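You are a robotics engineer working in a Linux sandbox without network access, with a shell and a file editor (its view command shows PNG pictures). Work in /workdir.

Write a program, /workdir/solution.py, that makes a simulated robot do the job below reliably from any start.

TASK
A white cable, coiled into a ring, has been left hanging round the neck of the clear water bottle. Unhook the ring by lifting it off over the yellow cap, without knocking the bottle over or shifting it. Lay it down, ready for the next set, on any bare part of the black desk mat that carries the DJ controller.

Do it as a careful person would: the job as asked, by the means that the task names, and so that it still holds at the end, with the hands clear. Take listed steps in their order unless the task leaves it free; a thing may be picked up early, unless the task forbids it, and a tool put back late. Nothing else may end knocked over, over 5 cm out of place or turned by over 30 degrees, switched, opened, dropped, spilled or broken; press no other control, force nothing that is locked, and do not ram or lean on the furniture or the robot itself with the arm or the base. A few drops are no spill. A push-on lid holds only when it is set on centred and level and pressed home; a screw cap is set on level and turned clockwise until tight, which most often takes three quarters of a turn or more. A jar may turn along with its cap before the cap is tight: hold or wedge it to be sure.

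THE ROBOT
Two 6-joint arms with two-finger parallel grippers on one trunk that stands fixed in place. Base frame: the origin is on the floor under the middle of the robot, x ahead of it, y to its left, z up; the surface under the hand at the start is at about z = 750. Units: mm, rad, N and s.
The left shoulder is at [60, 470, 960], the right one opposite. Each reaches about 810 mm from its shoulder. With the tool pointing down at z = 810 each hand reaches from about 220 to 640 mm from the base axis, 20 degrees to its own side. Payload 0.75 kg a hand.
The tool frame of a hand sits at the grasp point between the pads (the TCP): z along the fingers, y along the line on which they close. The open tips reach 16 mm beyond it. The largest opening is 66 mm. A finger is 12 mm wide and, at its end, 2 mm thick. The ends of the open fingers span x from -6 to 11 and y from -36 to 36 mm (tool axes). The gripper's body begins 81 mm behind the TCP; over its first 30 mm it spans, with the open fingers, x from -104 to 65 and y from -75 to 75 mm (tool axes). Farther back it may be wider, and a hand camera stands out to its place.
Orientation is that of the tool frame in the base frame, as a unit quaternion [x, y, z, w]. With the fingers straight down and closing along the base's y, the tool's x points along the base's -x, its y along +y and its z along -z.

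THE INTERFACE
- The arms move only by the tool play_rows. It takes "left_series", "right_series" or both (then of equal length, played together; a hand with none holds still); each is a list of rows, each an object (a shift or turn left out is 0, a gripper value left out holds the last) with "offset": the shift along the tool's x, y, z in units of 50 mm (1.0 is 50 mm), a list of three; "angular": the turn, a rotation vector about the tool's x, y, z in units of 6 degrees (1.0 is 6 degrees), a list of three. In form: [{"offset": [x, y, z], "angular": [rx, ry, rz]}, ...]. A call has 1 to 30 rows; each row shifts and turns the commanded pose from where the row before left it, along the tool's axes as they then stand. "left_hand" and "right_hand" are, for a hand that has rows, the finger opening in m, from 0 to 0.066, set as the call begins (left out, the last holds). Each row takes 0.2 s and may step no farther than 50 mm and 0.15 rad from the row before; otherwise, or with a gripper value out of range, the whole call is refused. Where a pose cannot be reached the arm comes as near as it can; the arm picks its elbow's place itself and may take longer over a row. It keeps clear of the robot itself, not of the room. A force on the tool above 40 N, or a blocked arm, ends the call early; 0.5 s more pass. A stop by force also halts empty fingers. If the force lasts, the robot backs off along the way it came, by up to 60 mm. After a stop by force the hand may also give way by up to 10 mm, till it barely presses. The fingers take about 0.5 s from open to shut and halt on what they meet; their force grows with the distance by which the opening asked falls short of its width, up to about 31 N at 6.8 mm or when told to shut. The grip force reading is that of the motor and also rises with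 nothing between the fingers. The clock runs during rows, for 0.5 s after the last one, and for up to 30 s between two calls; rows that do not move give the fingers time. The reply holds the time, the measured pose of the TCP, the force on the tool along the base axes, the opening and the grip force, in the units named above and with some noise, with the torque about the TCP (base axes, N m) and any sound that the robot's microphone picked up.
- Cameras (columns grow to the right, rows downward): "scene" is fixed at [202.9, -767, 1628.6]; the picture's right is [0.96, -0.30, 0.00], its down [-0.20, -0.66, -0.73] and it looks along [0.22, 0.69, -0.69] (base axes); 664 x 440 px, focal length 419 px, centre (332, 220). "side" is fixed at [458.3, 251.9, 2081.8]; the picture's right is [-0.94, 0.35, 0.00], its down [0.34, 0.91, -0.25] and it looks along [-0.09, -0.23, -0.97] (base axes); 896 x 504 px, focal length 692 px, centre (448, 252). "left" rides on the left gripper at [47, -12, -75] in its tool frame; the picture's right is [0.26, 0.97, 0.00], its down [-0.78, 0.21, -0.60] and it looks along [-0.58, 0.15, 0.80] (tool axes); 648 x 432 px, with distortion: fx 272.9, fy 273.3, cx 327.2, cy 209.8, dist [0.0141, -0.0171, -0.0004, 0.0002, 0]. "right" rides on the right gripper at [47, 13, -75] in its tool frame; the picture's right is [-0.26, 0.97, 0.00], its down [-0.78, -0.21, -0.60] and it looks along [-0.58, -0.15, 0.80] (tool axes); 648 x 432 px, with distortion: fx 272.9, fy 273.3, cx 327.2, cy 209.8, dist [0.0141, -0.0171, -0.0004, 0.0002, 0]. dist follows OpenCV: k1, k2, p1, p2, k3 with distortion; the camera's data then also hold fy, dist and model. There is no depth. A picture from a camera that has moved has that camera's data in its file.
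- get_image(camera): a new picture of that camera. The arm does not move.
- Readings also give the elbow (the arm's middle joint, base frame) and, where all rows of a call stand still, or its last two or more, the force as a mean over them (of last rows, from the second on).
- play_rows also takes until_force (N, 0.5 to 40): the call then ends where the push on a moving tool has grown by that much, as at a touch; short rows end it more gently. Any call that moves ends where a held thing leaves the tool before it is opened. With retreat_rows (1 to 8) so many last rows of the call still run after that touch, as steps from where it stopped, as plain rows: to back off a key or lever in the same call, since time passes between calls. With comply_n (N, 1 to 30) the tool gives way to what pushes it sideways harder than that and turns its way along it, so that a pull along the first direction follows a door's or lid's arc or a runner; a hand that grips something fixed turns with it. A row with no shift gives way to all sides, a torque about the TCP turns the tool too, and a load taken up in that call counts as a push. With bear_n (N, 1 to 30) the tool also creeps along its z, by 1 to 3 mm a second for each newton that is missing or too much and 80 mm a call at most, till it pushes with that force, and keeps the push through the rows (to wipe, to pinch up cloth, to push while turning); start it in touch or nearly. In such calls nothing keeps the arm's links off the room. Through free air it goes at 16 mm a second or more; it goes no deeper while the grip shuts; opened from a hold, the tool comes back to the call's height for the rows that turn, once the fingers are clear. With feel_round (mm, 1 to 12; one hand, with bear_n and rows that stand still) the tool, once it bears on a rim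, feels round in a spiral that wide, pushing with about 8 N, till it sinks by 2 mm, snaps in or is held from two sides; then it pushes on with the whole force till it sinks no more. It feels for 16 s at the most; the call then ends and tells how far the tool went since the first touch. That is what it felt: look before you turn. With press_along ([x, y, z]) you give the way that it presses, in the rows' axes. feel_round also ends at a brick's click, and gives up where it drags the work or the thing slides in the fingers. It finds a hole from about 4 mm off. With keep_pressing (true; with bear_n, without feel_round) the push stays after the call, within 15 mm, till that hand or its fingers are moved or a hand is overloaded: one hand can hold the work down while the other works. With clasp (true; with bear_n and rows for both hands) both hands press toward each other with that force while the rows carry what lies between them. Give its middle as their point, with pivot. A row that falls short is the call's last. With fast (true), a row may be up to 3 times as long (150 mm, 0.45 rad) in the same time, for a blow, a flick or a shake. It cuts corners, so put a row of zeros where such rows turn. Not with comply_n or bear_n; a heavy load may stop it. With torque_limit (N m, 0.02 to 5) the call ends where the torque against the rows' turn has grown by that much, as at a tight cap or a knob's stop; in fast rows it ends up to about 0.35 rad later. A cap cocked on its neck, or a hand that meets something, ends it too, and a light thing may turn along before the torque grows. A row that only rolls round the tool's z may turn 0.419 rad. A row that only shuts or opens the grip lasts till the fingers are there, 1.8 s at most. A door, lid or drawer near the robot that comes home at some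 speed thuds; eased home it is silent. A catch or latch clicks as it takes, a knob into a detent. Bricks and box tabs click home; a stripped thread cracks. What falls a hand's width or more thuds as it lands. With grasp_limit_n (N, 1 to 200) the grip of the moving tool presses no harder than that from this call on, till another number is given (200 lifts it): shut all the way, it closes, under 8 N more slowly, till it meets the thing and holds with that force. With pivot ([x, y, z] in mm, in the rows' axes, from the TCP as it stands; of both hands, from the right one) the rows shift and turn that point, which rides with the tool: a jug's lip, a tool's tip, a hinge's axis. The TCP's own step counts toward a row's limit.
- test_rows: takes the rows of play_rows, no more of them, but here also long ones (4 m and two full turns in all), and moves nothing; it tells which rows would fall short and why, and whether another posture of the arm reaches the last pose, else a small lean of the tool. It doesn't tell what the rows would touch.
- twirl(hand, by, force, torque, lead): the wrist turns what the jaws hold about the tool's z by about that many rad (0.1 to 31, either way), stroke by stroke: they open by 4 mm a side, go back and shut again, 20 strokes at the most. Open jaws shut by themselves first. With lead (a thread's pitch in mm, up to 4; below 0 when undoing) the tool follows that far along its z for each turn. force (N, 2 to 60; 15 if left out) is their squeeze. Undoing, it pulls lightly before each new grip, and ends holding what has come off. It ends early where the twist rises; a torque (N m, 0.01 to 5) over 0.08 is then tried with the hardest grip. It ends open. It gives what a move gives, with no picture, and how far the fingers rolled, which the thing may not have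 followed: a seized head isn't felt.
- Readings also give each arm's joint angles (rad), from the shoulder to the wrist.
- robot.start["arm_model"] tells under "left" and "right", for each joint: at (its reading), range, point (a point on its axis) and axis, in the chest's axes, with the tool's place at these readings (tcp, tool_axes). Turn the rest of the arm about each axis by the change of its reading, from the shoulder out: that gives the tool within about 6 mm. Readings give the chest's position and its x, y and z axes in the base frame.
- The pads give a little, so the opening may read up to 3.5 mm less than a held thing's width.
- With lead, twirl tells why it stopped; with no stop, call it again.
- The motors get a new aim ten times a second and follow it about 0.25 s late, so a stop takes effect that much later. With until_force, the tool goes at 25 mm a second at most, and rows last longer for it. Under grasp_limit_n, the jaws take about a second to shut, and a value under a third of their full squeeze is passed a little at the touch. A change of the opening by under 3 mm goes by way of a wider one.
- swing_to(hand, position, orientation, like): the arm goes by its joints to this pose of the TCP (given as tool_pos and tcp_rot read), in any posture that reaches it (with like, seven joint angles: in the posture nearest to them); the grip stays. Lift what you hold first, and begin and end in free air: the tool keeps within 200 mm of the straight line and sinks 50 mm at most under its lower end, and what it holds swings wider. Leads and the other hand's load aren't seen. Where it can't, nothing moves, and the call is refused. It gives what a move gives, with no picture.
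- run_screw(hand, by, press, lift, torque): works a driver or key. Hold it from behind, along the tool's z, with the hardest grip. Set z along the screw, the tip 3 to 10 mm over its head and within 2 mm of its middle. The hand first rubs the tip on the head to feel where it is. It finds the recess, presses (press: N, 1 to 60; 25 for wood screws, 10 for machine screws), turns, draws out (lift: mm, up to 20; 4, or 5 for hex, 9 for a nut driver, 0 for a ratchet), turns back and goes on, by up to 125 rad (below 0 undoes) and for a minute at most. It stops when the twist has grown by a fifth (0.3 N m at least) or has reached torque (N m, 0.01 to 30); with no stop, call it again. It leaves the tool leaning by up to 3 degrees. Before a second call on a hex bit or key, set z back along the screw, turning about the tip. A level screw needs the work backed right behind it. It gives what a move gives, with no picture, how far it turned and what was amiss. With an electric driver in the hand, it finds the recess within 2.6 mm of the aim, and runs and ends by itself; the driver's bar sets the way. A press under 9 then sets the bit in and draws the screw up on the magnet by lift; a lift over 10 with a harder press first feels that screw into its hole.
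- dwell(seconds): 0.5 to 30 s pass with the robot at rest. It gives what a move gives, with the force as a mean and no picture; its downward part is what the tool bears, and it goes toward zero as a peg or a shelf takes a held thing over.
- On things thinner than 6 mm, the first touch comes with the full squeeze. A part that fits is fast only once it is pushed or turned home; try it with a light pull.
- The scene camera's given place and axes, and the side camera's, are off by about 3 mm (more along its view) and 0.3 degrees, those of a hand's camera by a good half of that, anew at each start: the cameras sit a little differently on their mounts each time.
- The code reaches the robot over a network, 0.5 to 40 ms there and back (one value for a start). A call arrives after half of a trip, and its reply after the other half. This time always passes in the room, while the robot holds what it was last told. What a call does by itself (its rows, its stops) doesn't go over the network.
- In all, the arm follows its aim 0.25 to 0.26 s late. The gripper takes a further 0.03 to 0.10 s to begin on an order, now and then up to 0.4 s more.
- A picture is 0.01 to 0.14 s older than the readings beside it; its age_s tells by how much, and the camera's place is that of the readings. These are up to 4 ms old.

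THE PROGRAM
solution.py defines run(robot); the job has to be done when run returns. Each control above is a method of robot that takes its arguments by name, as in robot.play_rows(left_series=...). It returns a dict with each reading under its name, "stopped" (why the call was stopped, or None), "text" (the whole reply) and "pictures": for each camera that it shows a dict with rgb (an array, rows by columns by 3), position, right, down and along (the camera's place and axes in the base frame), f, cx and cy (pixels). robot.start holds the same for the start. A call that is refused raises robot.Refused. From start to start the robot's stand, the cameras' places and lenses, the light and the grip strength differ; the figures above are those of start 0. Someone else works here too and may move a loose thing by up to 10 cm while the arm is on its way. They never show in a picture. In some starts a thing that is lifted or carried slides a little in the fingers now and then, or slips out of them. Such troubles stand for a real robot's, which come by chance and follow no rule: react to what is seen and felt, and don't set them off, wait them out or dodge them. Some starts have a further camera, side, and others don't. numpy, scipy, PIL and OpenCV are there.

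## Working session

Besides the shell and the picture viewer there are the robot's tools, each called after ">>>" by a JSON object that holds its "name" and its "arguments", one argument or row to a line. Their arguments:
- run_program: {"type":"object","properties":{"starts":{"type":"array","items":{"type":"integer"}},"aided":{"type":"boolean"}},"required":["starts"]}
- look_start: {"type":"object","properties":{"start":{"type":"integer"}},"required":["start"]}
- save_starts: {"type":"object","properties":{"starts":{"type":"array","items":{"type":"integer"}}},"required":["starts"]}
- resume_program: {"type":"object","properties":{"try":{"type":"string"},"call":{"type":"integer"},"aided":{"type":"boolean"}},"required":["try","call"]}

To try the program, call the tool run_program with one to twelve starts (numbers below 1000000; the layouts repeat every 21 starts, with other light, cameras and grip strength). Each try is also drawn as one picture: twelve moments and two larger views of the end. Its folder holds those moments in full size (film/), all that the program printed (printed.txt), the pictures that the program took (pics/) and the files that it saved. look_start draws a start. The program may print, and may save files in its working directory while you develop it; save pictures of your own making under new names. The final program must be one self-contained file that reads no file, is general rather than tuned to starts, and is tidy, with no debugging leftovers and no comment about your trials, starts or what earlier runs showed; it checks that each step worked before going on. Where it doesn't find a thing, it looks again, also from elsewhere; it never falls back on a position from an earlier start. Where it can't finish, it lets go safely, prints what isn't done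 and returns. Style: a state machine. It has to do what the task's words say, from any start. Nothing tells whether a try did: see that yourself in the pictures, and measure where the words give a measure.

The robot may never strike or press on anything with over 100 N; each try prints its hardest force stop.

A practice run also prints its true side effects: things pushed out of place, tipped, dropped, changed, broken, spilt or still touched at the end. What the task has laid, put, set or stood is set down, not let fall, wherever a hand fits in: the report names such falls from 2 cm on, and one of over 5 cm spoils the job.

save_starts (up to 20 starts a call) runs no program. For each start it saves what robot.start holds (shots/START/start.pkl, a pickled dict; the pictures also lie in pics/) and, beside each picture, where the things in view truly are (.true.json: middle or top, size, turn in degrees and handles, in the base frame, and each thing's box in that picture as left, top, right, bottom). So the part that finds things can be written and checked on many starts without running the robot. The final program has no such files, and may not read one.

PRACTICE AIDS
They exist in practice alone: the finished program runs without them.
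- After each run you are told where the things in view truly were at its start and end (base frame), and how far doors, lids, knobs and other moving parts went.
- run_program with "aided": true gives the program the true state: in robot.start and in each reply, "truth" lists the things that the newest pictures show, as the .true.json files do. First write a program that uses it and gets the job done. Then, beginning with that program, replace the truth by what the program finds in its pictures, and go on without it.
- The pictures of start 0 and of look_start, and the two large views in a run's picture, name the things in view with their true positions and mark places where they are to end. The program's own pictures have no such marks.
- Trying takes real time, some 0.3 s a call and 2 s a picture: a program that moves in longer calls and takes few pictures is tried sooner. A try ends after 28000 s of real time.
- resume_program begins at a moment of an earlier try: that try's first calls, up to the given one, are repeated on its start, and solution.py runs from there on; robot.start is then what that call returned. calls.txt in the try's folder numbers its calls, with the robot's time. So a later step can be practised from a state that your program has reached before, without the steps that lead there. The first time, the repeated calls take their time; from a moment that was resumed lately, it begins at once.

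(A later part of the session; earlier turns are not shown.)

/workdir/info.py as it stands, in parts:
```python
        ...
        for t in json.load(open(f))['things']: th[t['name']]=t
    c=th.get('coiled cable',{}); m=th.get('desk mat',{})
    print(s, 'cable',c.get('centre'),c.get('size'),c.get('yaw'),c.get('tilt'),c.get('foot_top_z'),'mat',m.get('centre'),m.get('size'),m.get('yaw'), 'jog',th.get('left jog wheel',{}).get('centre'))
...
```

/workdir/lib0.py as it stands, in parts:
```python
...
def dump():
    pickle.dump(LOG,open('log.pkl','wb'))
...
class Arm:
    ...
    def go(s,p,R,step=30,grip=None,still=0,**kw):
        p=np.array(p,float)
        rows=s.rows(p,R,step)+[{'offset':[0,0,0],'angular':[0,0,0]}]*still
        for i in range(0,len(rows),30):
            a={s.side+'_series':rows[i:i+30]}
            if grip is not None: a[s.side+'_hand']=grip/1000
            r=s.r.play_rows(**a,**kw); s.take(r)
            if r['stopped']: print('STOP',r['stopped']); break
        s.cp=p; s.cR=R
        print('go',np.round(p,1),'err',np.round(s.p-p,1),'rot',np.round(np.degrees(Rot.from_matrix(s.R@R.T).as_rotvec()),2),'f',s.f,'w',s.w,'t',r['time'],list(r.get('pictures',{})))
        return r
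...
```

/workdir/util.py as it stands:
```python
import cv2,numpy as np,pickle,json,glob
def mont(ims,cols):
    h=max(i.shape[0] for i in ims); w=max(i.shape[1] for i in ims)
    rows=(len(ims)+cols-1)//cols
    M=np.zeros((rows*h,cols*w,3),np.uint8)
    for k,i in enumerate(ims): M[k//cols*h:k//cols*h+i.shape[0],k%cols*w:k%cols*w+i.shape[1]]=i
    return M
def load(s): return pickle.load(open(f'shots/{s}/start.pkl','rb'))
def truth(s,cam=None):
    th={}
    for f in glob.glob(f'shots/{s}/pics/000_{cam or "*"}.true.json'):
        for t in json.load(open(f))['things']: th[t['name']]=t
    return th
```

View /workdir/m.png

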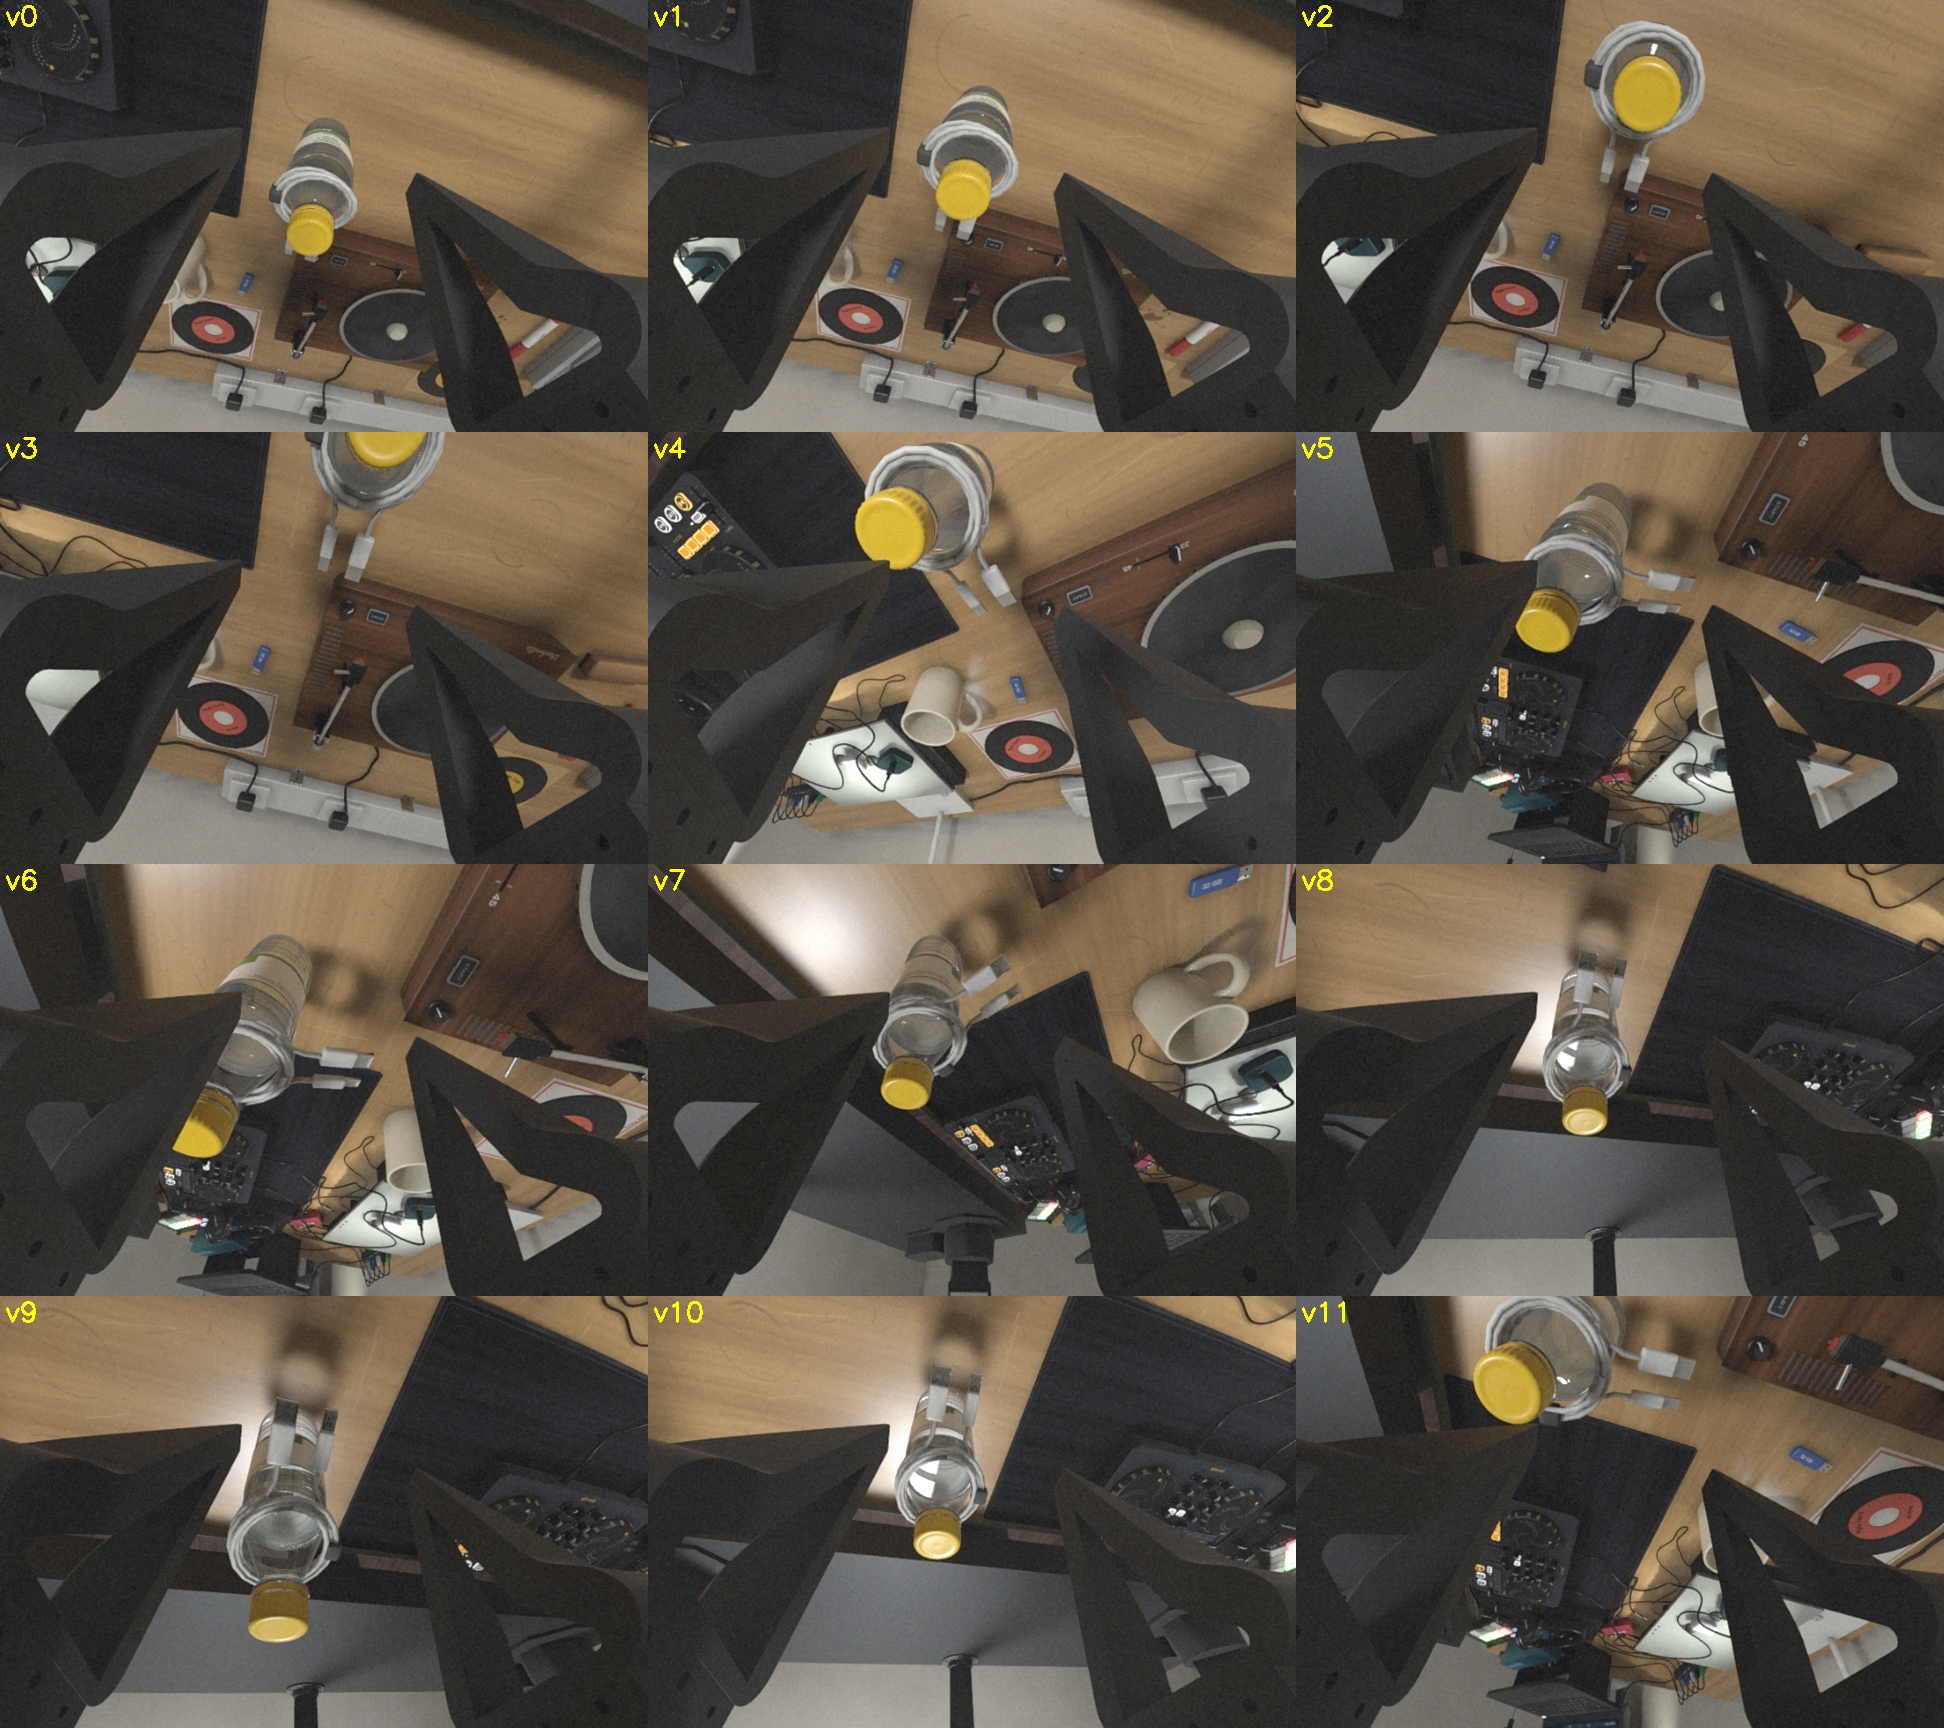

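View /workdir/runs/003_start2/film.png

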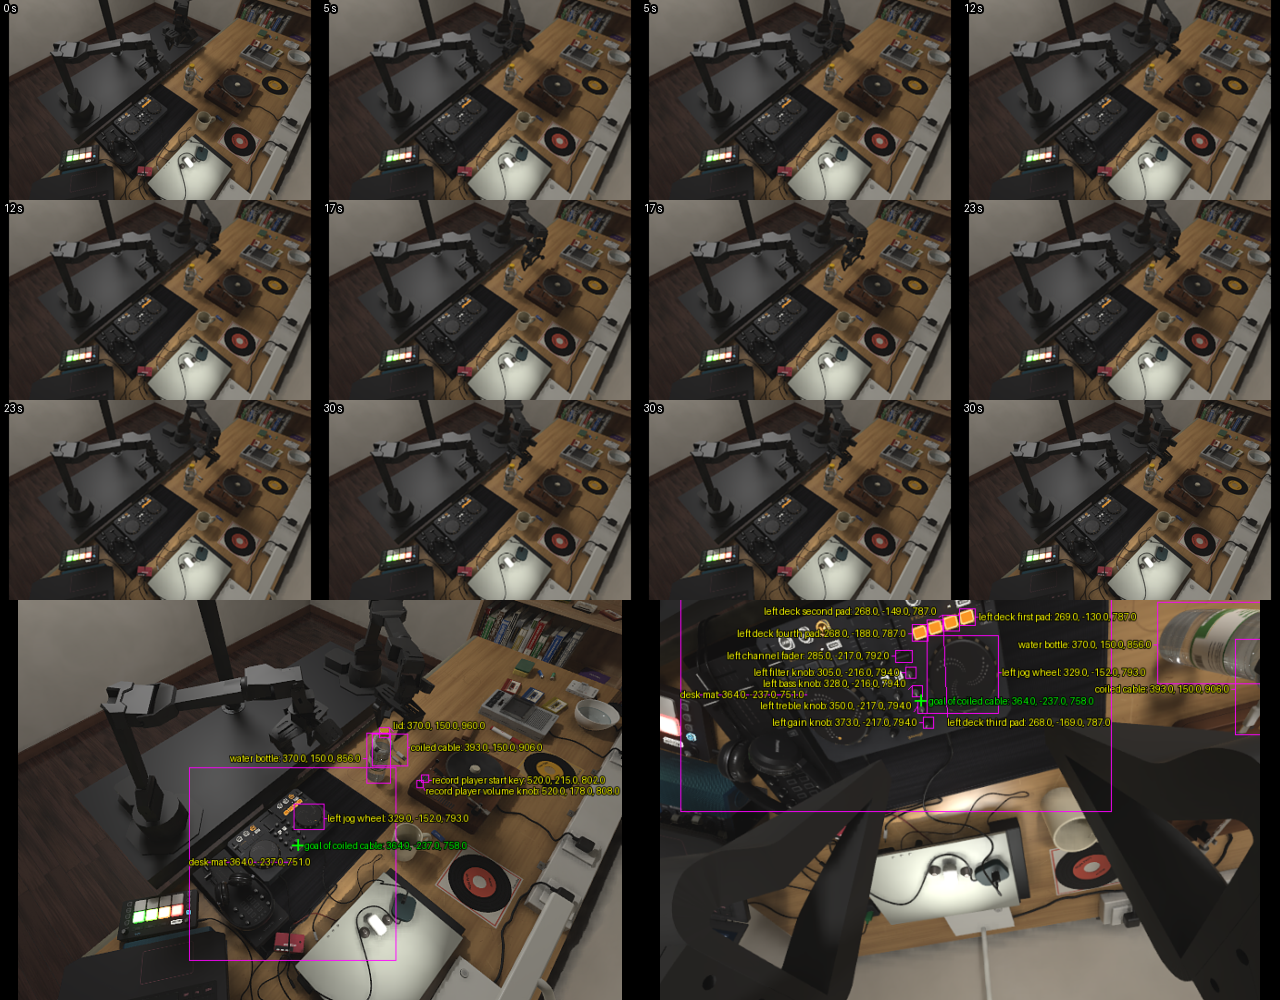

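```bash
cd /workdir; cat >> util.py <<'E'
from scipy.spatial.transform import Rotation as Rot
class Cam:
    def __init__(s,c):
        s.p=np.array(c['position'],float); R=np.array([c['right'],c['down'],c['along']],float).T
        u,_,v=np.linalg.svd(R); s.R=u@v
        s.K=np.array([[c['f'],0,c['cx']],[0,c.get('fy',c['f']),c['cy']],[0,0,1.]]); s.d=np.array(c.get('dist',np.zeros(5)),float); s.rgb=c.get('rgb')
    def proj(s,P):
        P=np.asarray(P,float).reshape(-1,3); q=(P-s.p)@s.R
        z=np.maximum(q[:,2],1e-3); x=q[:,0]/z; y=q[:,1]/z; r2=np.minimum(x*x+y*y,3); k1,k2,p1,p2,k3=s.d
        g=1+k1*r2+k2*r2**2+k3*r2**3
        xd=x*g+2*p1*x*y+p2*(r2+2*x*x); yd=y*g+p1*(r2+2*y*y)+2*p2*x*y
        return np.c_[s.K[0,0]*xd+s.K[0,2],s.K[1,1]*yd+s.K[1,2]]
    def ray(s,uv):
        n=cv2.undistortPoints(np.asarray(uv,float).reshape(-1,1,2),s.K,s.d).reshape(-1,2)
        d=np.c_[n,np.ones(len(n))]@s.R.T
        return d/np.linalg.norm(d,axis=1)[:,None]
    def onz(s,uv,z):
        d=s.ray(uv); return s.p+d*((z-s.p[2])/d[:,2])[:,None]
def circ(c,r,n=48):
    a=np.linspace(0,2*np.pi,n); return np.array(c)+np.c_[r*np.cos(a),r*np.sin(a),0*a]
def poly(im,cam,P,col=(0,255,0),sc=1):
    uv=(cam.proj(P)+0.5)*sc-0.5
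    cv2.polylines(im,[np.round(np.clip(uv,-5000,5000)*16).astype(np.int32)],False,col,1,cv2.LINE_AA,4)
def bright(rgb): return np.ascontiguousarray(np.clip(255*(rgb[:,:,::-1]/255.)**0.8*1.15,0,255).astype(np.uint8))
def seg(a,b,n=20): return np.linspace(np.array(a,float),np.array(b,float),n)
E
python3 - <<'E'
from util import *
L=pickle.load(open('runs/003_start2/log.pkl','rb'))
ims=[]
for d in L[1:]:
    c=Cam(d['pictures']['left']); im=bright(c.rgb)
    poly(im,c,circ((370,150,966),16)); poly(im,c,circ((370,150,750),32))
    poly(im,c,np.r_[seg((199,-200,753),(199,50,753)),seg((199,50,753),(529,50,753)),seg((529,50,753),(529,-300,753))])
    poly(im,c,circ((520,178,812),6)); poly(im,c,circ((329,-152,794),45))
    cv2.putText(im,d['tag'],(5,25),0,0.9,(0,255,255),2)
    ims.append(im)
cv2.imwrite('m.png',mont(ims[:12],3))
E
```

```text
(no output)
```

View /workdir/m.png

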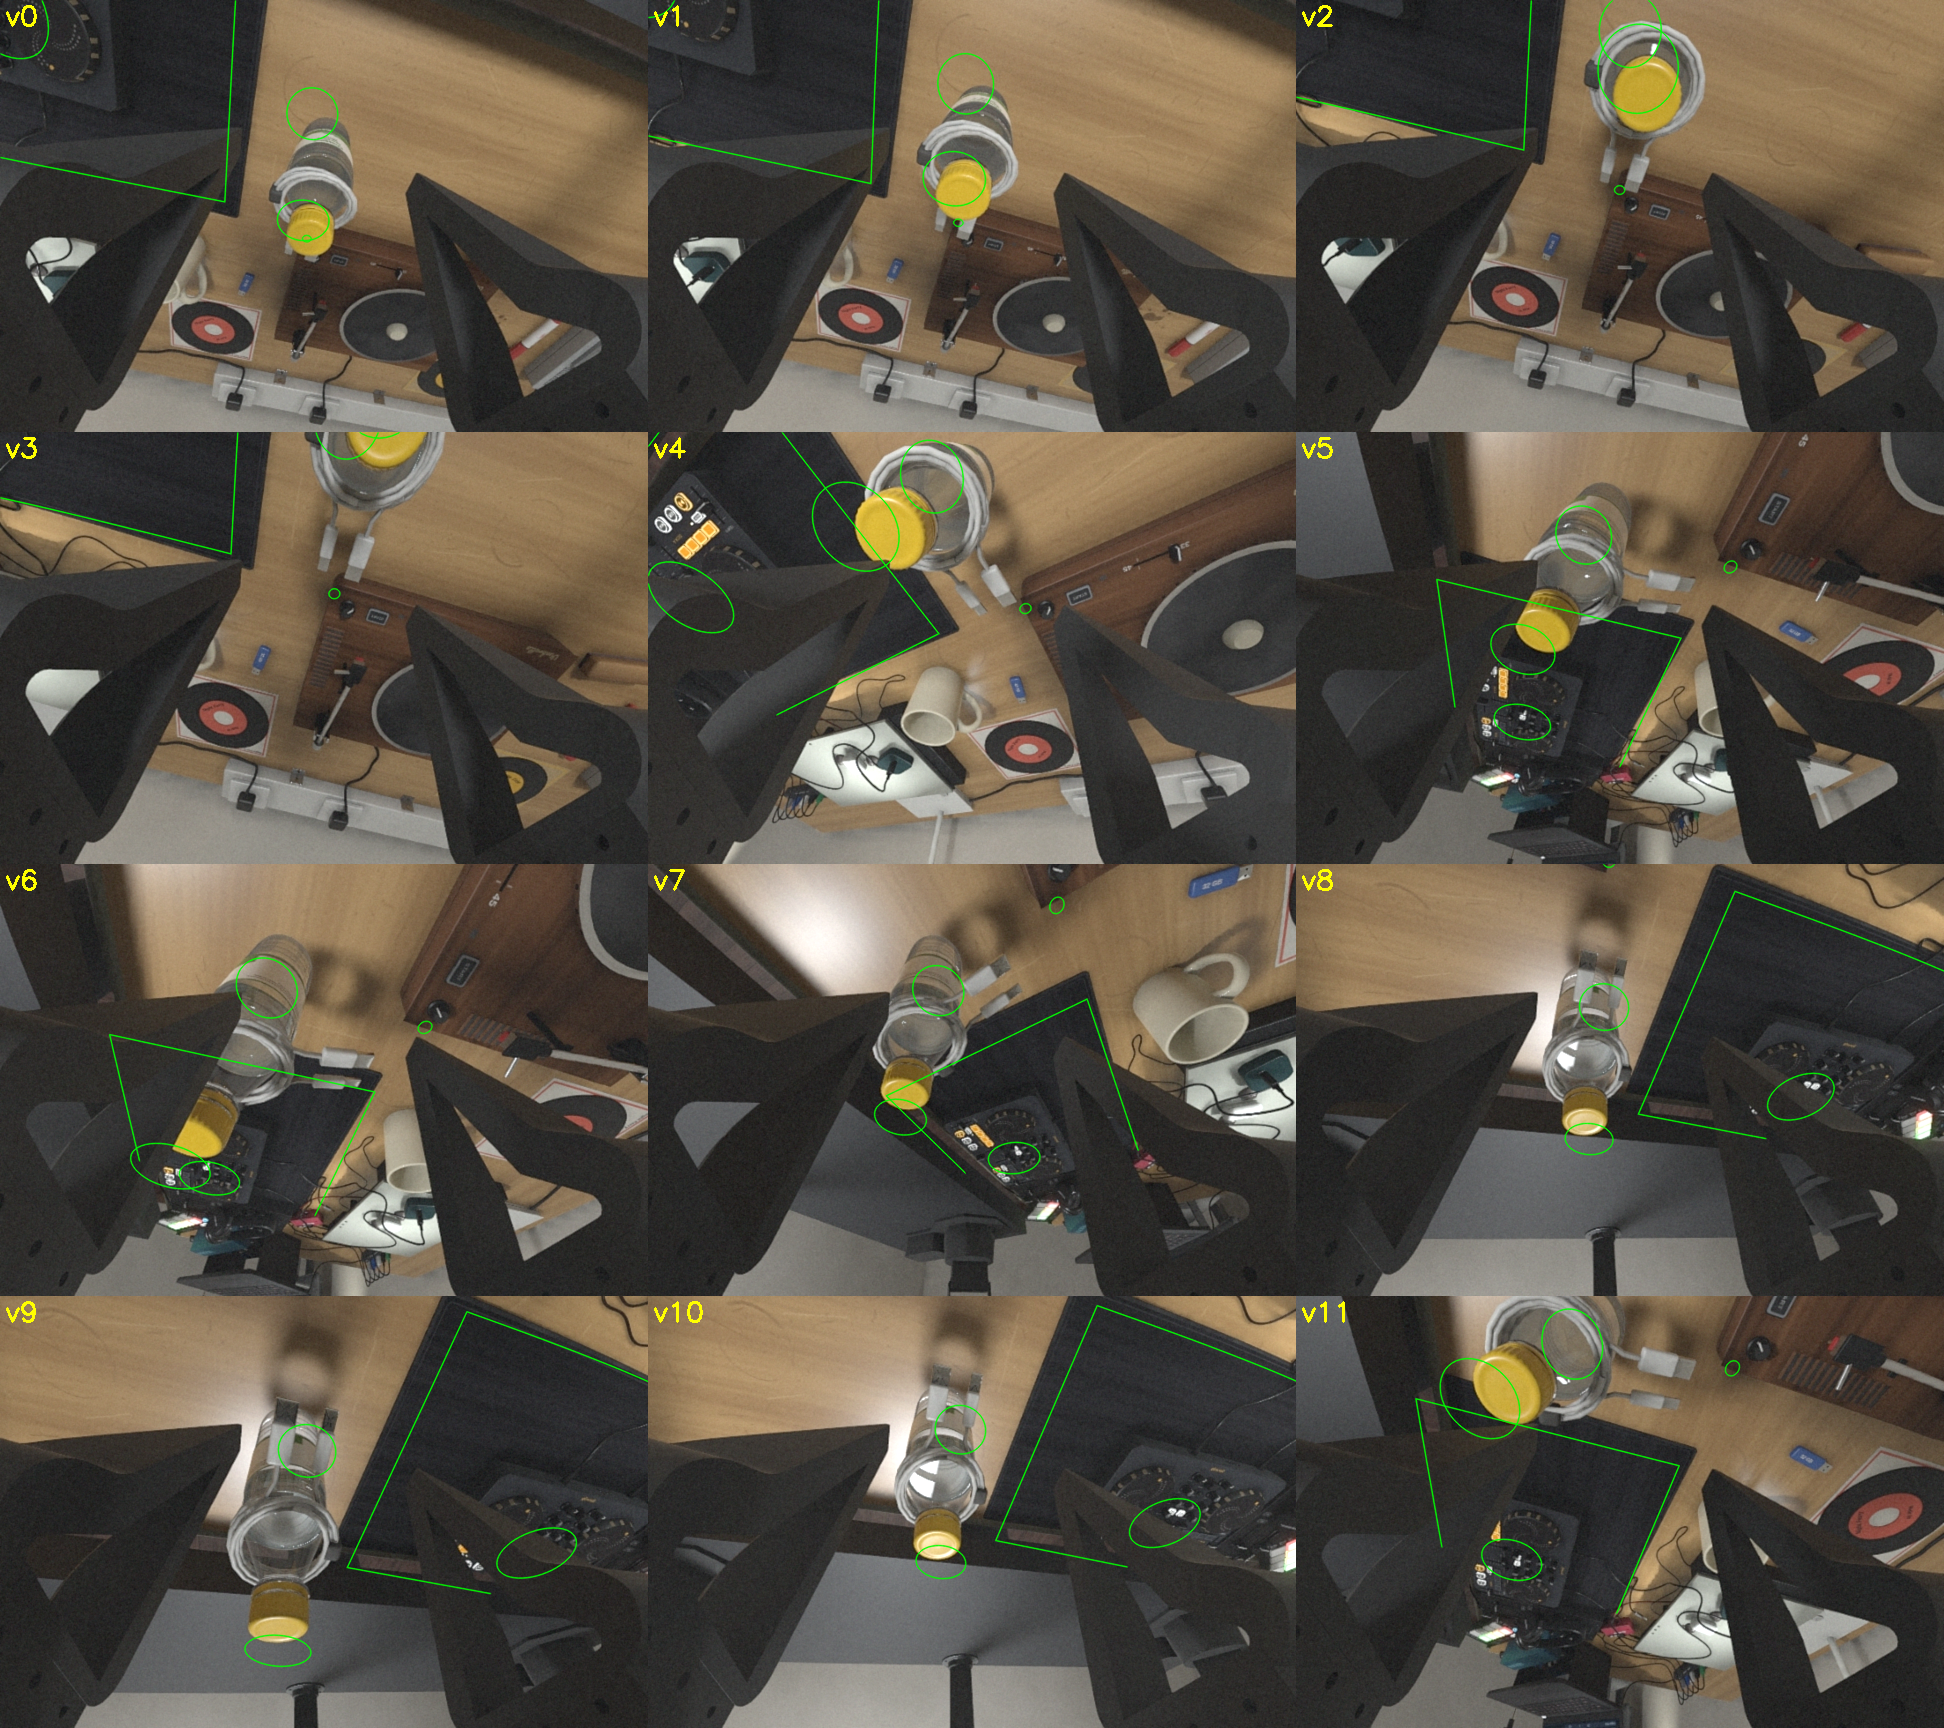

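```bash
cd /workdir; python3 - <<'E'
from util import *
L=pickle.load(open('runs/003_start2/log.pkl','rb'))
ims=[]
for k in [3,4,5,7,10,12]:
    d=L[k]
    c=Cam(d['pictures']['left']); im=bright(c.rgb)
    uv=c.proj([400,150,905])[0]; x,y=int(uv[0]),int(uv[1]); y=max(y,100)
    im=im[y-100:y+110,x-100:x+110]
    im=cv2.resize(im,None,fx=3,fy=3,interpolation=cv2.INTER_CUBIC)
    cv2.putText(im,d['tag']+' %d %d'%(x-100,y-100),(5,25),0,0.9,(0,255,255),2)
    ims.append(im)
cv2.imwrite('m.png',mont(ims,3))
E
```

```text
(no output)
```

View /workdir/m.png

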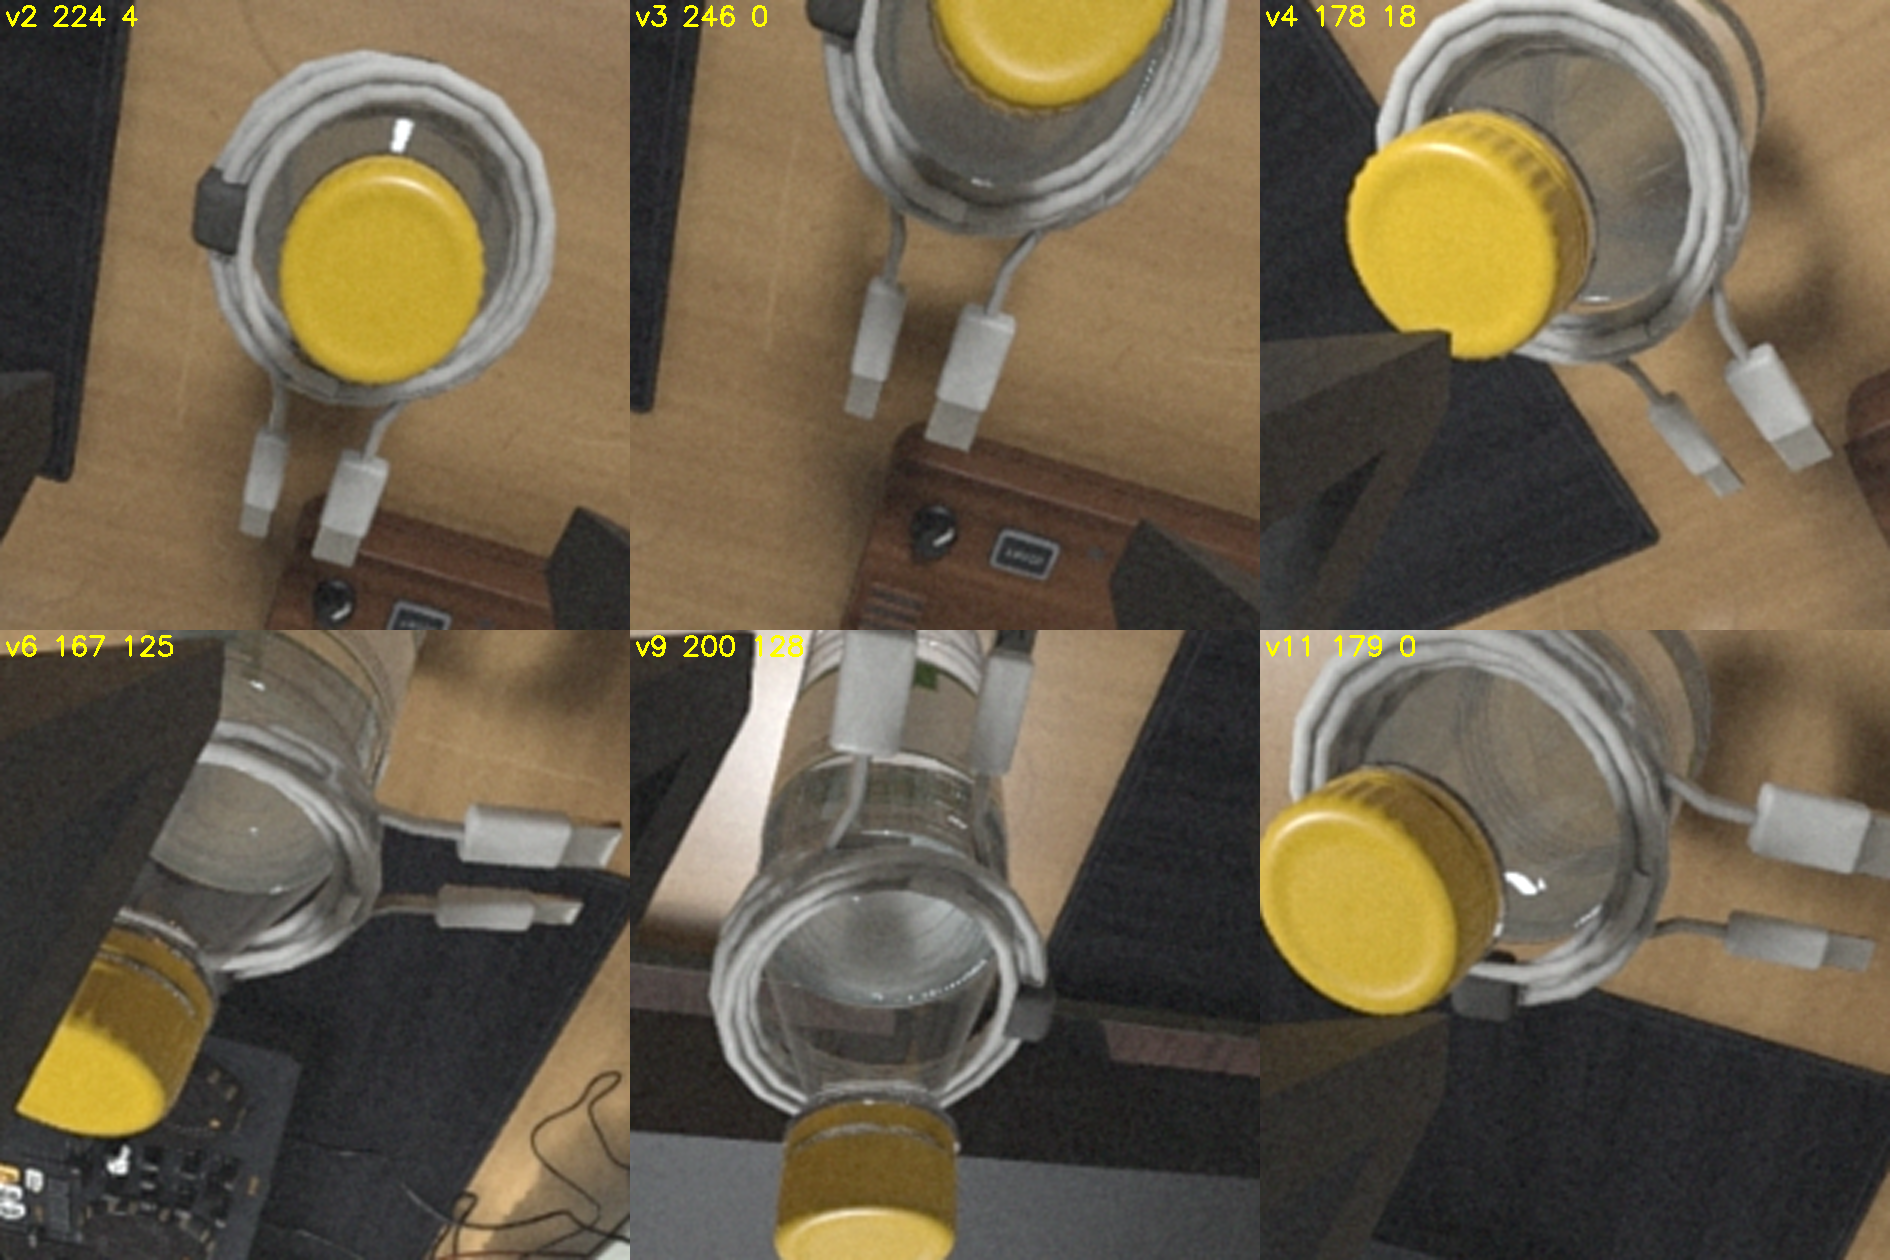

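```bash
cd /workdir; cat > mapper.py <<'E'
# development tool: a feature map of the desk (origin under the bottle) for measuring true camera poses
from util import *
import scipy.sparse as sp, scipy.sparse.linalg as spl
sift=cv2.SIFT_create(nfeatures=2500,contrastThreshold=0.02)
def feats(c,mask=None):
    g=cv2.cvtColor(c.rgb,cv2.COLOR_RGB2GRAY).astype(np.float32)
    g=np.log(cv2.GaussianBlur(g,(0,0),0.6)+25); g=(g-np.log(25))/(np.log(280)-np.log(25))*255
    g=np.clip(g,0,255).astype(np.uint8)
    k,d=sift.detectAndCompute(g,mask)
    d=np.sqrt(d/(d.sum(1,keepdims=True)+1e-6)).astype(np.float32)
    uv=np.array([x.pt for x in k])-0.25
    n=cv2.undistortPoints(uv.reshape(-1,1,2),c.K,c.d).reshape(-1,2)
    return n,d
def fingermask():
    m=np.full((432,648),255,np.uint8)
    cv2.fillPoly(m,[np.array([(0,115),(250,112),(248,170),(110,432),(0,432)]),np.array([(400,160),(430,160),(648,255),(648,432),(445,432),(400,200)])],0)
    return m
def match(d1,d2,ratio=0.8):
    S=d1@d2.T; j=S.argmax(1); i=np.arange(len(d1)); b=S[i,j]; back=S.argmax(0)
    S[i,j]=-1; b2=S.max(1)
    ok=(np.sqrt(np.maximum(2-2*b,0))<ratio*np.sqrt(np.maximum(2-2*b2,0)))&(back[j]==i)
    return i[ok],j[ok]
def tri(ps,ds):
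    A=np.zeros((3,3)); b=np.zeros(3)
    for p,d in zip(ps,ds):
        M=np.eye(3)-np.outer(d,d); A+=M; b+=M@p
    return np.linalg.solve(A+1e-9*np.eye(3),b)
def ba(cams,X,obs,priors,iters=12):
    ci,pi,uv=obs; nc=len(cams)
    f=np.array([c.K[0,0] for c in cams])
    for it in range(iters):
        R=np.array([c.R for c in cams])[ci]; p=np.array([c.p for c in cams])[ci]
        D=X[pi]-p; q=np.einsum('nij,ni->nj',R,D); z=q[:,2]
        r=(q[:,:2]/z[:,None]-uv)*f[ci,None]; e=np.linalg.norm(r,axis=1)
        w=1/np.sqrt(1+(e/0.7)**2)/0.5
        Jq=np.zeros((len(z),2,3)); Jq[:,0,0]=Jq[:,1,1]=1/z; Jq[:,:,2]=-q[:,:2]/z[:,None]**2; Jq*=(f[ci]*w)[:,None,None]
        JX=np.einsum('nak,njk->naj',Jq,R); Jr=np.cross(JX,D[:,None,:])
        J=np.concatenate([-JX,Jr,JX],2)
        cols=np.concatenate([ci[:,None]*6+np.arange(6),6*nc+pi[:,None]*3+np.arange(3)],1)
        A=sp.csr_matrix((J.ravel(),(np.repeat(np.arange(2*len(z)),9),np.repeat(cols,2,0).ravel())),shape=(2*len(z),6*nc+3*len(X)))
        H=(A.T@A).tocsr(); g=A.T@(r*w[:,None]).ravel()
        dg=np.full(H.shape[0],1e-4)
        for k,(p0,R0,sp_,sr) in enumerate(priors):
            dg[6*k:6*k+3]=1/sp_**2; dg[6*k+3:6*k+6]=1/sr**2
            g[6*k:6*k+3]+=(cams[k].p-p0)/sp_**2; g[6*k+3:6*k+6]+=Rot.from_matrix(cams[k].R@R0.T).as_rotvec()/sr**2
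        H=H+sp.diags(dg); n=6*nc
        V=H[n:,n:].tobsr((3,3)); Vi=sp.bsr_matrix((np.linalg.inv(V.data),V.indices,V.indptr),shape=V.shape).tocsr()
        W=H[:n,n:]; WV=W@Vi
        dc=np.linalg.solve((H[:n,:n]-WV@W.T).toarray(),-(g[:n]-WV@g[n:]))
        dX=Vi@(-g[n:]-W.T@dc)
        for k,c in enumerate(cams):
            c.p=c.p+dc[6*k:6*k+3]; c.R=Rot.from_rotvec(dc[6*k+3:6*k+6]).as_matrix()@c.R
        X=X+dX.reshape(-1,3)
    print('BA median',np.median(e),'inl',(e<1.5).mean(),len(e),len(X))
    return X,e
def locate(c,MAP,mask=None,F=None):
    n,d=F or feats(c,mask)
    X,D,pid=MAP
    uvm=(X[pid]-c.p)@c.R; ok=(uvm[:,2]>30)&(np.abs(uvm[:,0])<1.5*uvm[:,2])&(np.abs(uvm[:,1])<1.1*uvm[:,2])
    D=D[ok]; pid=pid[ok]; nm=uvm[ok,:2]/uvm[ok,2:]
    I=[];Jx=[]
    for a in range(0,len(n),400):
        S=d[a:a+400]@D.T
        near=(np.abs(n[a:a+400,0,None]-nm[None,:,0])<0.25)&(np.abs(n[a:a+400,1,None]-nm[None,:,1])<0.25)
        S[~near]=-1; j=S.argmax(1); b=S[np.arange(len(j)),j]
        k=b>0.90; I+=list(a+np.nonzero(k)[0]); Jx+=list(pid[j[k]])
    I=np.array(I);Jx=np.array(Jx)
    if len(I)<10: return None
    okk,rv,tv,inl=cv2.solvePnPRansac(X[Jx],n[I],np.eye(3),None,iterationsCount=3000,reprojectionError=1.5/c.K[0,0],confidence=0.9999)
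    if not okk or len(inl)<12: return None
    for _ in range(3):
        R=cv2.Rodrigues(rv)[0]; q=X[Jx]@R.T+tv.ravel(); e=np.linalg.norm(q[:,:2]/q[:,2:]-n[I],axis=1)*c.K[0,0]; k=e<1.2
        if k.sum()<10: return None
        rv,tv=cv2.solvePnPRefineLM(X[Jx[k]],n[I[k]],np.eye(3),None,rv,tv)
    R=cv2.Rodrigues(rv)[0]
    return -R.T@tv.ravel(),R.T,int(k.sum())
def build(cams,F,priors,tol,pairs):
    off=np.cumsum([0]+[len(f[0]) for f in F]); par=np.arange(off[-1])
    def find(a):
        while par[a]!=a: par[a]=par[par[a]]; a=par[a]
        return a
    for (a,b),(i,j) in pairs.items():
        ca,cb=cams[a],cams[b]
        da=np.c_[F[a][0][i],np.ones(len(i))]@ca.R.T; db=np.c_[F[b][0][j],np.ones(len(j))]@cb.R.T
        da/=np.linalg.norm(da,axis=1)[:,None]; db/=np.linalg.norm(db,axis=1)[:,None]
        t=cb.p-ca.p; nn=np.cross(t,da); nn/=np.linalg.norm(nn,axis=1)[:,None]+1e-9
        ok=np.abs((nn*db).sum(1))<tol
        for x,y in zip(i[ok],j[ok]): par[find(off[a]+x)]=find(off[b]+y)
    root=np.array([find(a) for a in range(off[-1])]); cam=np.searchsorted(off,np.arange(off[-1]),'right')-1
    N=np.concatenate([f[0] for f in F]); D=np.concatenate([f[1] for f in F])
    order=np.argsort(root); groups=np.split(order,np.nonzero(np.diff(root[order]))[0]+1)
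    X=[];ci=[];pi=[];oi=[]
    for g in groups:
        if len(g)<3: continue
        ps=np.array([cams[k].p for k in cam[g]]); ds=np.array([cams[k].R@np.r_[N[o],1] for k,o in zip(cam[g],g)]); ds/=np.linalg.norm(ds,axis=1)[:,None]
        keep=np.ones(len(g),bool)
        for t in (8,4,2,1.5):
            x=tri(ps[keep],ds[keep]); v=x-ps; v/=np.linalg.norm(v,axis=1)[:,None]; keep=np.linalg.norm(v-ds,axis=1)<tol*t
            if keep.sum()<3: break
        if keep.sum()<3 or (ds[keep]@ds[keep].T).min()>0.98 or not(735<x[2]<900) or x[0]<-190 or np.hypot(x[0],x[1])<45: continue
        ci+=list(cam[g[keep]]); pi+=[len(X)]*keep.sum(); oi+=list(g[keep]); X.append(x)
    ci,pi,oi=map(np.array,(ci,pi,oi))
    X,e=ba(cams,np.array(X),(ci,pi,N[oi]),priors)
    cnt=np.bincount(pi,e<1.0); k=(e<1.0)&(cnt[pi]>=3)
    return X,D[oi[k]],pi[k]
if __name__=='__main__':
    cams=[];F=[];pri=[];hand=[]
    for s in range(40):
        d=load(s); o=np.array(truth(s)['coiled cable']['centre'])-[23,0,906]
        for n in('scene','side'):
            c=Cam(d['pictures'][n]); c.p-=o; cams.append(c); F.append(feats(c)); pri.append((c.p.copy(),c.R.copy(),3.,np.radians(.3)))
        c=Cam(d['pictures']['left']); c.p-=o; hand.append(c)
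    pairs={}
    def addpairs(lo):
        for b in range(lo,len(cams)):
            sc=[np.linalg.norm(cams[a].p-cams[b].p)/500+np.linalg.norm(cams[a].R[:,2]-cams[b].R[:,2]) for a in range(len(cams))]
            for a in np.argsort(sc)[1:(14 if lo==0 else 25)]:
                key=(min(a,b),max(a,b))
                if key not in pairs: pairs[key]=match(F[key[0]][1],F[key[1]][1])
    addpairs(0)
    MAP=build(cams,F,pri,0.015,pairs); MAP=build(cams,F,pri,0.002,pairs)
    for d in pickle.load(open('runs/003_start2/log.pkl','rb'))[1:]:
        c=Cam(d['pictures']['left']); c.p-=[370,150,0]; hand.append(c)
    lo=len(cams)
    for c in hand:
        f=feats(c,fingermask()); r=locate(c,MAP,F=f)
        if r is None: print('fail'); continue
        print(np.round(r[0]-c.p,1),np.round(np.degrees(Rot.from_matrix(r[1]@c.R.T).as_rotvec()),2),r[2])
        if np.linalg.norm(r[0]-c.p)>40: continue
        c.p,c.R=r[:2]; cams.append(c); F.append(f); pri.append((c.p.copy(),c.R.copy(),10.,np.radians(2)))
    addpairs(lo)
    MAP=build(cams,F,pri,0.006,pairs); MAP=build(cams,F,pri,0.003,pairs)
    pickle.dump(MAP,open('map.pkl','wb'))
E
time python3 mapper.py
```

```text
BA median 0.524362298103463 inl 0.7534979227353039 41882 3616
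BA median 0.356976525118251 inl 0.9576895860360891 33916 3495
[2.9 1.4 8.4] [ 0.77  2.45 -1.35] 12
[-0.2 -8.  -1.7] [ 1.44 -3.21 -0.26] 30
[-6.6  7.3  7.9] [-4.69  4.19 -0.37] 47
[  0.1 -10.6  -1. ] [ 1.34 -1.99  1.27] 31
[2.8 0.4 1.5] [-1.11  0.6   0.53] 30
[2.8 4.  0.9] [ 2.6  -0.7  -2.85] 27
[-2.2  7.6  4. ] [-1.06  1.63 -3.56] 48
[ 6.5  2.4 -1. ] [0.71 2.79 0.64] 24
[ 5.4 -0.9 -3.6] [ 3.93 -0.67  0.27] 16
[-1.1  5.8  7. ] [-4.4   3.3  -0.87] 34
[ 6.  -0.1  7.3] [-0.49  1.89  3.14] 20
fail
[ 1.9 -9.4 -3.3] [ 3.49 -2.36  0.74] 22
[-0.2 -4.8  3.7] [-0.95  1.84  2.22] 32
[-0.7 -3.2 -7.2] [ 1.56 -2.36 -1.27] 24
[ 4.4 -0.4 -0.3] [1.41 0.7  0.57] 24
[-2.5 -9.1 -4.4] [ 0.72 -2.24  0.92] 17
fail
[2.7 6.6 0.2] [ 2.39  1.2  -3.89] 16
[-2.7 -7.8 -5.1] [ 2.47 -3.91 -0.89] 19
[6.3 8.2 2. ] [-0.15  2.68  0.46] 25
[ 73.7 -11.7  65.7] [-0.06 12.18  1.6 ] 14
[-4.6 -6.7 -0.9] [ 1.39 -3.4  -0.18] 28
[-3.   7.5  5. ] [-4.36  4.3  -0.76] 47
[  3.2 -20.7  19.4] [3.75 2.77 2.23] 11
[-3.1 -2.1  3.5] [-1.05  0.26  0.93] 17
[-2.6 -0.3  0.7] [ 2.59 -1.35 -2.38] 28
[2.1 4.4 0.5] [-0.96  1.91 -3.06] 23
[6.2 4.2 3.2] [0.64 2.61 0.58] 35
[ 2.7 -2.5 -1.8] [ 4.16 -0.83  0.23] 24
[-1.9  7.7  7.4] [-3.97  3.8  -1.84] 60
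[ 4.  -3.3  2.7] [-0.57  1.79  3.24] 28
[2.6 5.3 8.3] [-2.37  2.84  2.02] 26
fail
[ 1.9 10.8  6. ] [-2.22  1.99  1.79] 19
[-1.8 -4.4 -2.3] [ 2.09 -2.22 -1.32] 21
[4.9 8.7 5.7] [0.86 1.19 0.17] 12
[-3.9 -8.4  2.6] [ 0.59 -1.87  1.22] 28
[ 6.  -6.  -3.6] [1.79 0.98 2.02] 15
[9.7 5.9 0.5] [ 2.77  0.89 -3.53] 37
[-2.9 -3.5 14.6] [-4.23  4.17  1.27] 20
[-4.9  2.   8.5] [-5.2   3.41  1.15] 20
[-4.9  6.4  5.1] [-5.8   2.66  0.66] 26
[-6.   6.2 15.1] [-6.21  3.16  0.68] 21
fail
[-1.1  5.4  0.6] [-6.01  3.13  1.24] 40
fail
[ 2.1  7.1 -3.1] [-6.26  3.06  0.61] 60
[4.2 7.7 1.6] [-5.93  3.12 -0.28] 35
[6.1 7.1 0.3] [-5.73  4.14  1.17] 11
[4.7 7.  0.5] [-5.75  3.88  0.18] 34
[-6.8  8.5 -1.6] [-6.25  2.66  0.76] 55
[-7.1  4.1  6.2] [-5.6   2.54  0.68] 27
[ 2.9  2.9 10.6] [-5.07  4.13  0.26] 26
BA median 0.45315918988264925 inl 0.8205347841185322 43195 3932
BA median 0.3912963616455497 inl 0.901349180035196 39209 3816
real	1m45.515s
user	1m52.922s
sys	0m7.708s
```

```bash
cd /workdir; cat > loc_log.py <<'E'
import sys
from mapper import *
MAP=pickle.load(open('map.pkl','rb'))
L=pickle.load(open(sys.argv[1]+'/log.pkl','rb')); o=np.array([float(sys.argv[2]),float(sys.argv[3]),0])
out={}
for d in L:
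    if 'left' not in d.get('pictures',{}): continue
    c=Cam(d['pictures']['left']); c.p-=o
    r=locate(c,MAP,fingermask())
    if r is None: print(d['tag'],'fail'); continue
    tc=np.array([47,-12,-75.]); Rc=np.array([[0.26,0.97,0],[-.78,.21,-.6],[-.58,.15,.8]]).T
    t=-Rc.T@tc
    print(d['tag'],'tcp',np.round(c.p+c.R@t),'camerr',np.round(r[0]-c.p,1),'tcperr',np.round(r[0]+r[1]@t-c.p-c.R@t,1),'rot',np.round(np.degrees(Rot.from_matrix(r[1]@c.R.T).as_rotvec()),2),r[2])
    out[d['tag']]=r
pickle.dump(out,open(sys.argv[1]+'/poses.pkl','wb'))
E
python3 loc_log.py runs/003_start2 370 150
```

```text
start tcp [ -94.  -64. 1085.] camerr [-4.9  5.4  9.5] tcperr [-10.8  -0.8   5.4] rot [-4.42  4.43 -0.4 ] 79
v0 tcp [ -59.   -2. 1024.] camerr [-5.2 -0.3  9.8] tcperr [-10.7  -6.    6. ] rot [-4.89  3.91  1.26] 68
v1 tcp [ -25.    4. 1013.] camerr [-4.7  2.   9. ] tcperr [-9.7 -4.2  5.4] rot [-5.33  3.61  1.27] 48
v2 tcp [2.800e+01 1.000e+00 1.012e+03] camerr [-4.4  3.9  8.5] tcperr [-8.6 -2.9  5.3] rot [-5.68  3.03  0.95] 44
v3 tcp [ 6.700e+01 -1.000e+00  1.011e+03] camerr [-5.1  4.4  8.3] tcperr [-8.7 -2.8  5.4] rot [-5.6   2.66  0.43] 42
v4 tcp [  41.   28. 1000.] camerr [-7.1  0.7  4.4] tcperr [-9.7 -5.5  5.2] rot [-5.35  2.51  1.33] 23
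v5 tcp [  40.   50. 1000.] camerr [-2.8  5.5 -0.7] tcperr [-5.4 -2.2  4.2] rot [-6.18  2.94  1.32] 71
v6 tcp [ 50.  68. 960.] camerr [-4.9  6.  -0. ] tcperr [-5.7 -1.4  5. ] rot [-6.15  2.12  2.1 ] 35
v7 tcp [  78.   43. 1011.] camerr [-1.2  7.9 -2.8] tcperr [-3.9 -0.3  3.6] rot [-6.39  2.61  0.72] 87
v8 tcp [  99.    5. 1012.] camerr [4.7 8.  0.1] tcperr [0.2 0.5 4.9] rot [-5.95  3.49 -0.1 ] 54
v9 tcp [ 91.  -0. 955.] camerr [ 3.5  7.3 -2. ] tcperr [-0.8 -1.3  2.9] rot [-6.08  3.69  1.13] 30
v10 tcp [  90.    0. 1009.] camerr [0.1 8.6 3.4] tcperr [-3.5  1.1  7.5] rot [-5.84  2.92  0.14] 56
v11 tcp [  62.   -0. 1007.] camerr [-3.5  7.8 -0.6] tcperr [-6.8  0.   4.3] rot [-6.12  2.95  0.58] 75
v12 tcp [  42.   -2. 1007.] camerr [-4.   4.1  9.7] tcperr [-8.3 -3.   6.5] rot [-5.65  3.07  0.76] 56
v13 tcp [  41.  -39. 1013.] camerr [-5.1  3.5  8.4] tcperr [-9.3 -3.4  4.7] rot [-5.14  3.06  0.06] 33
```

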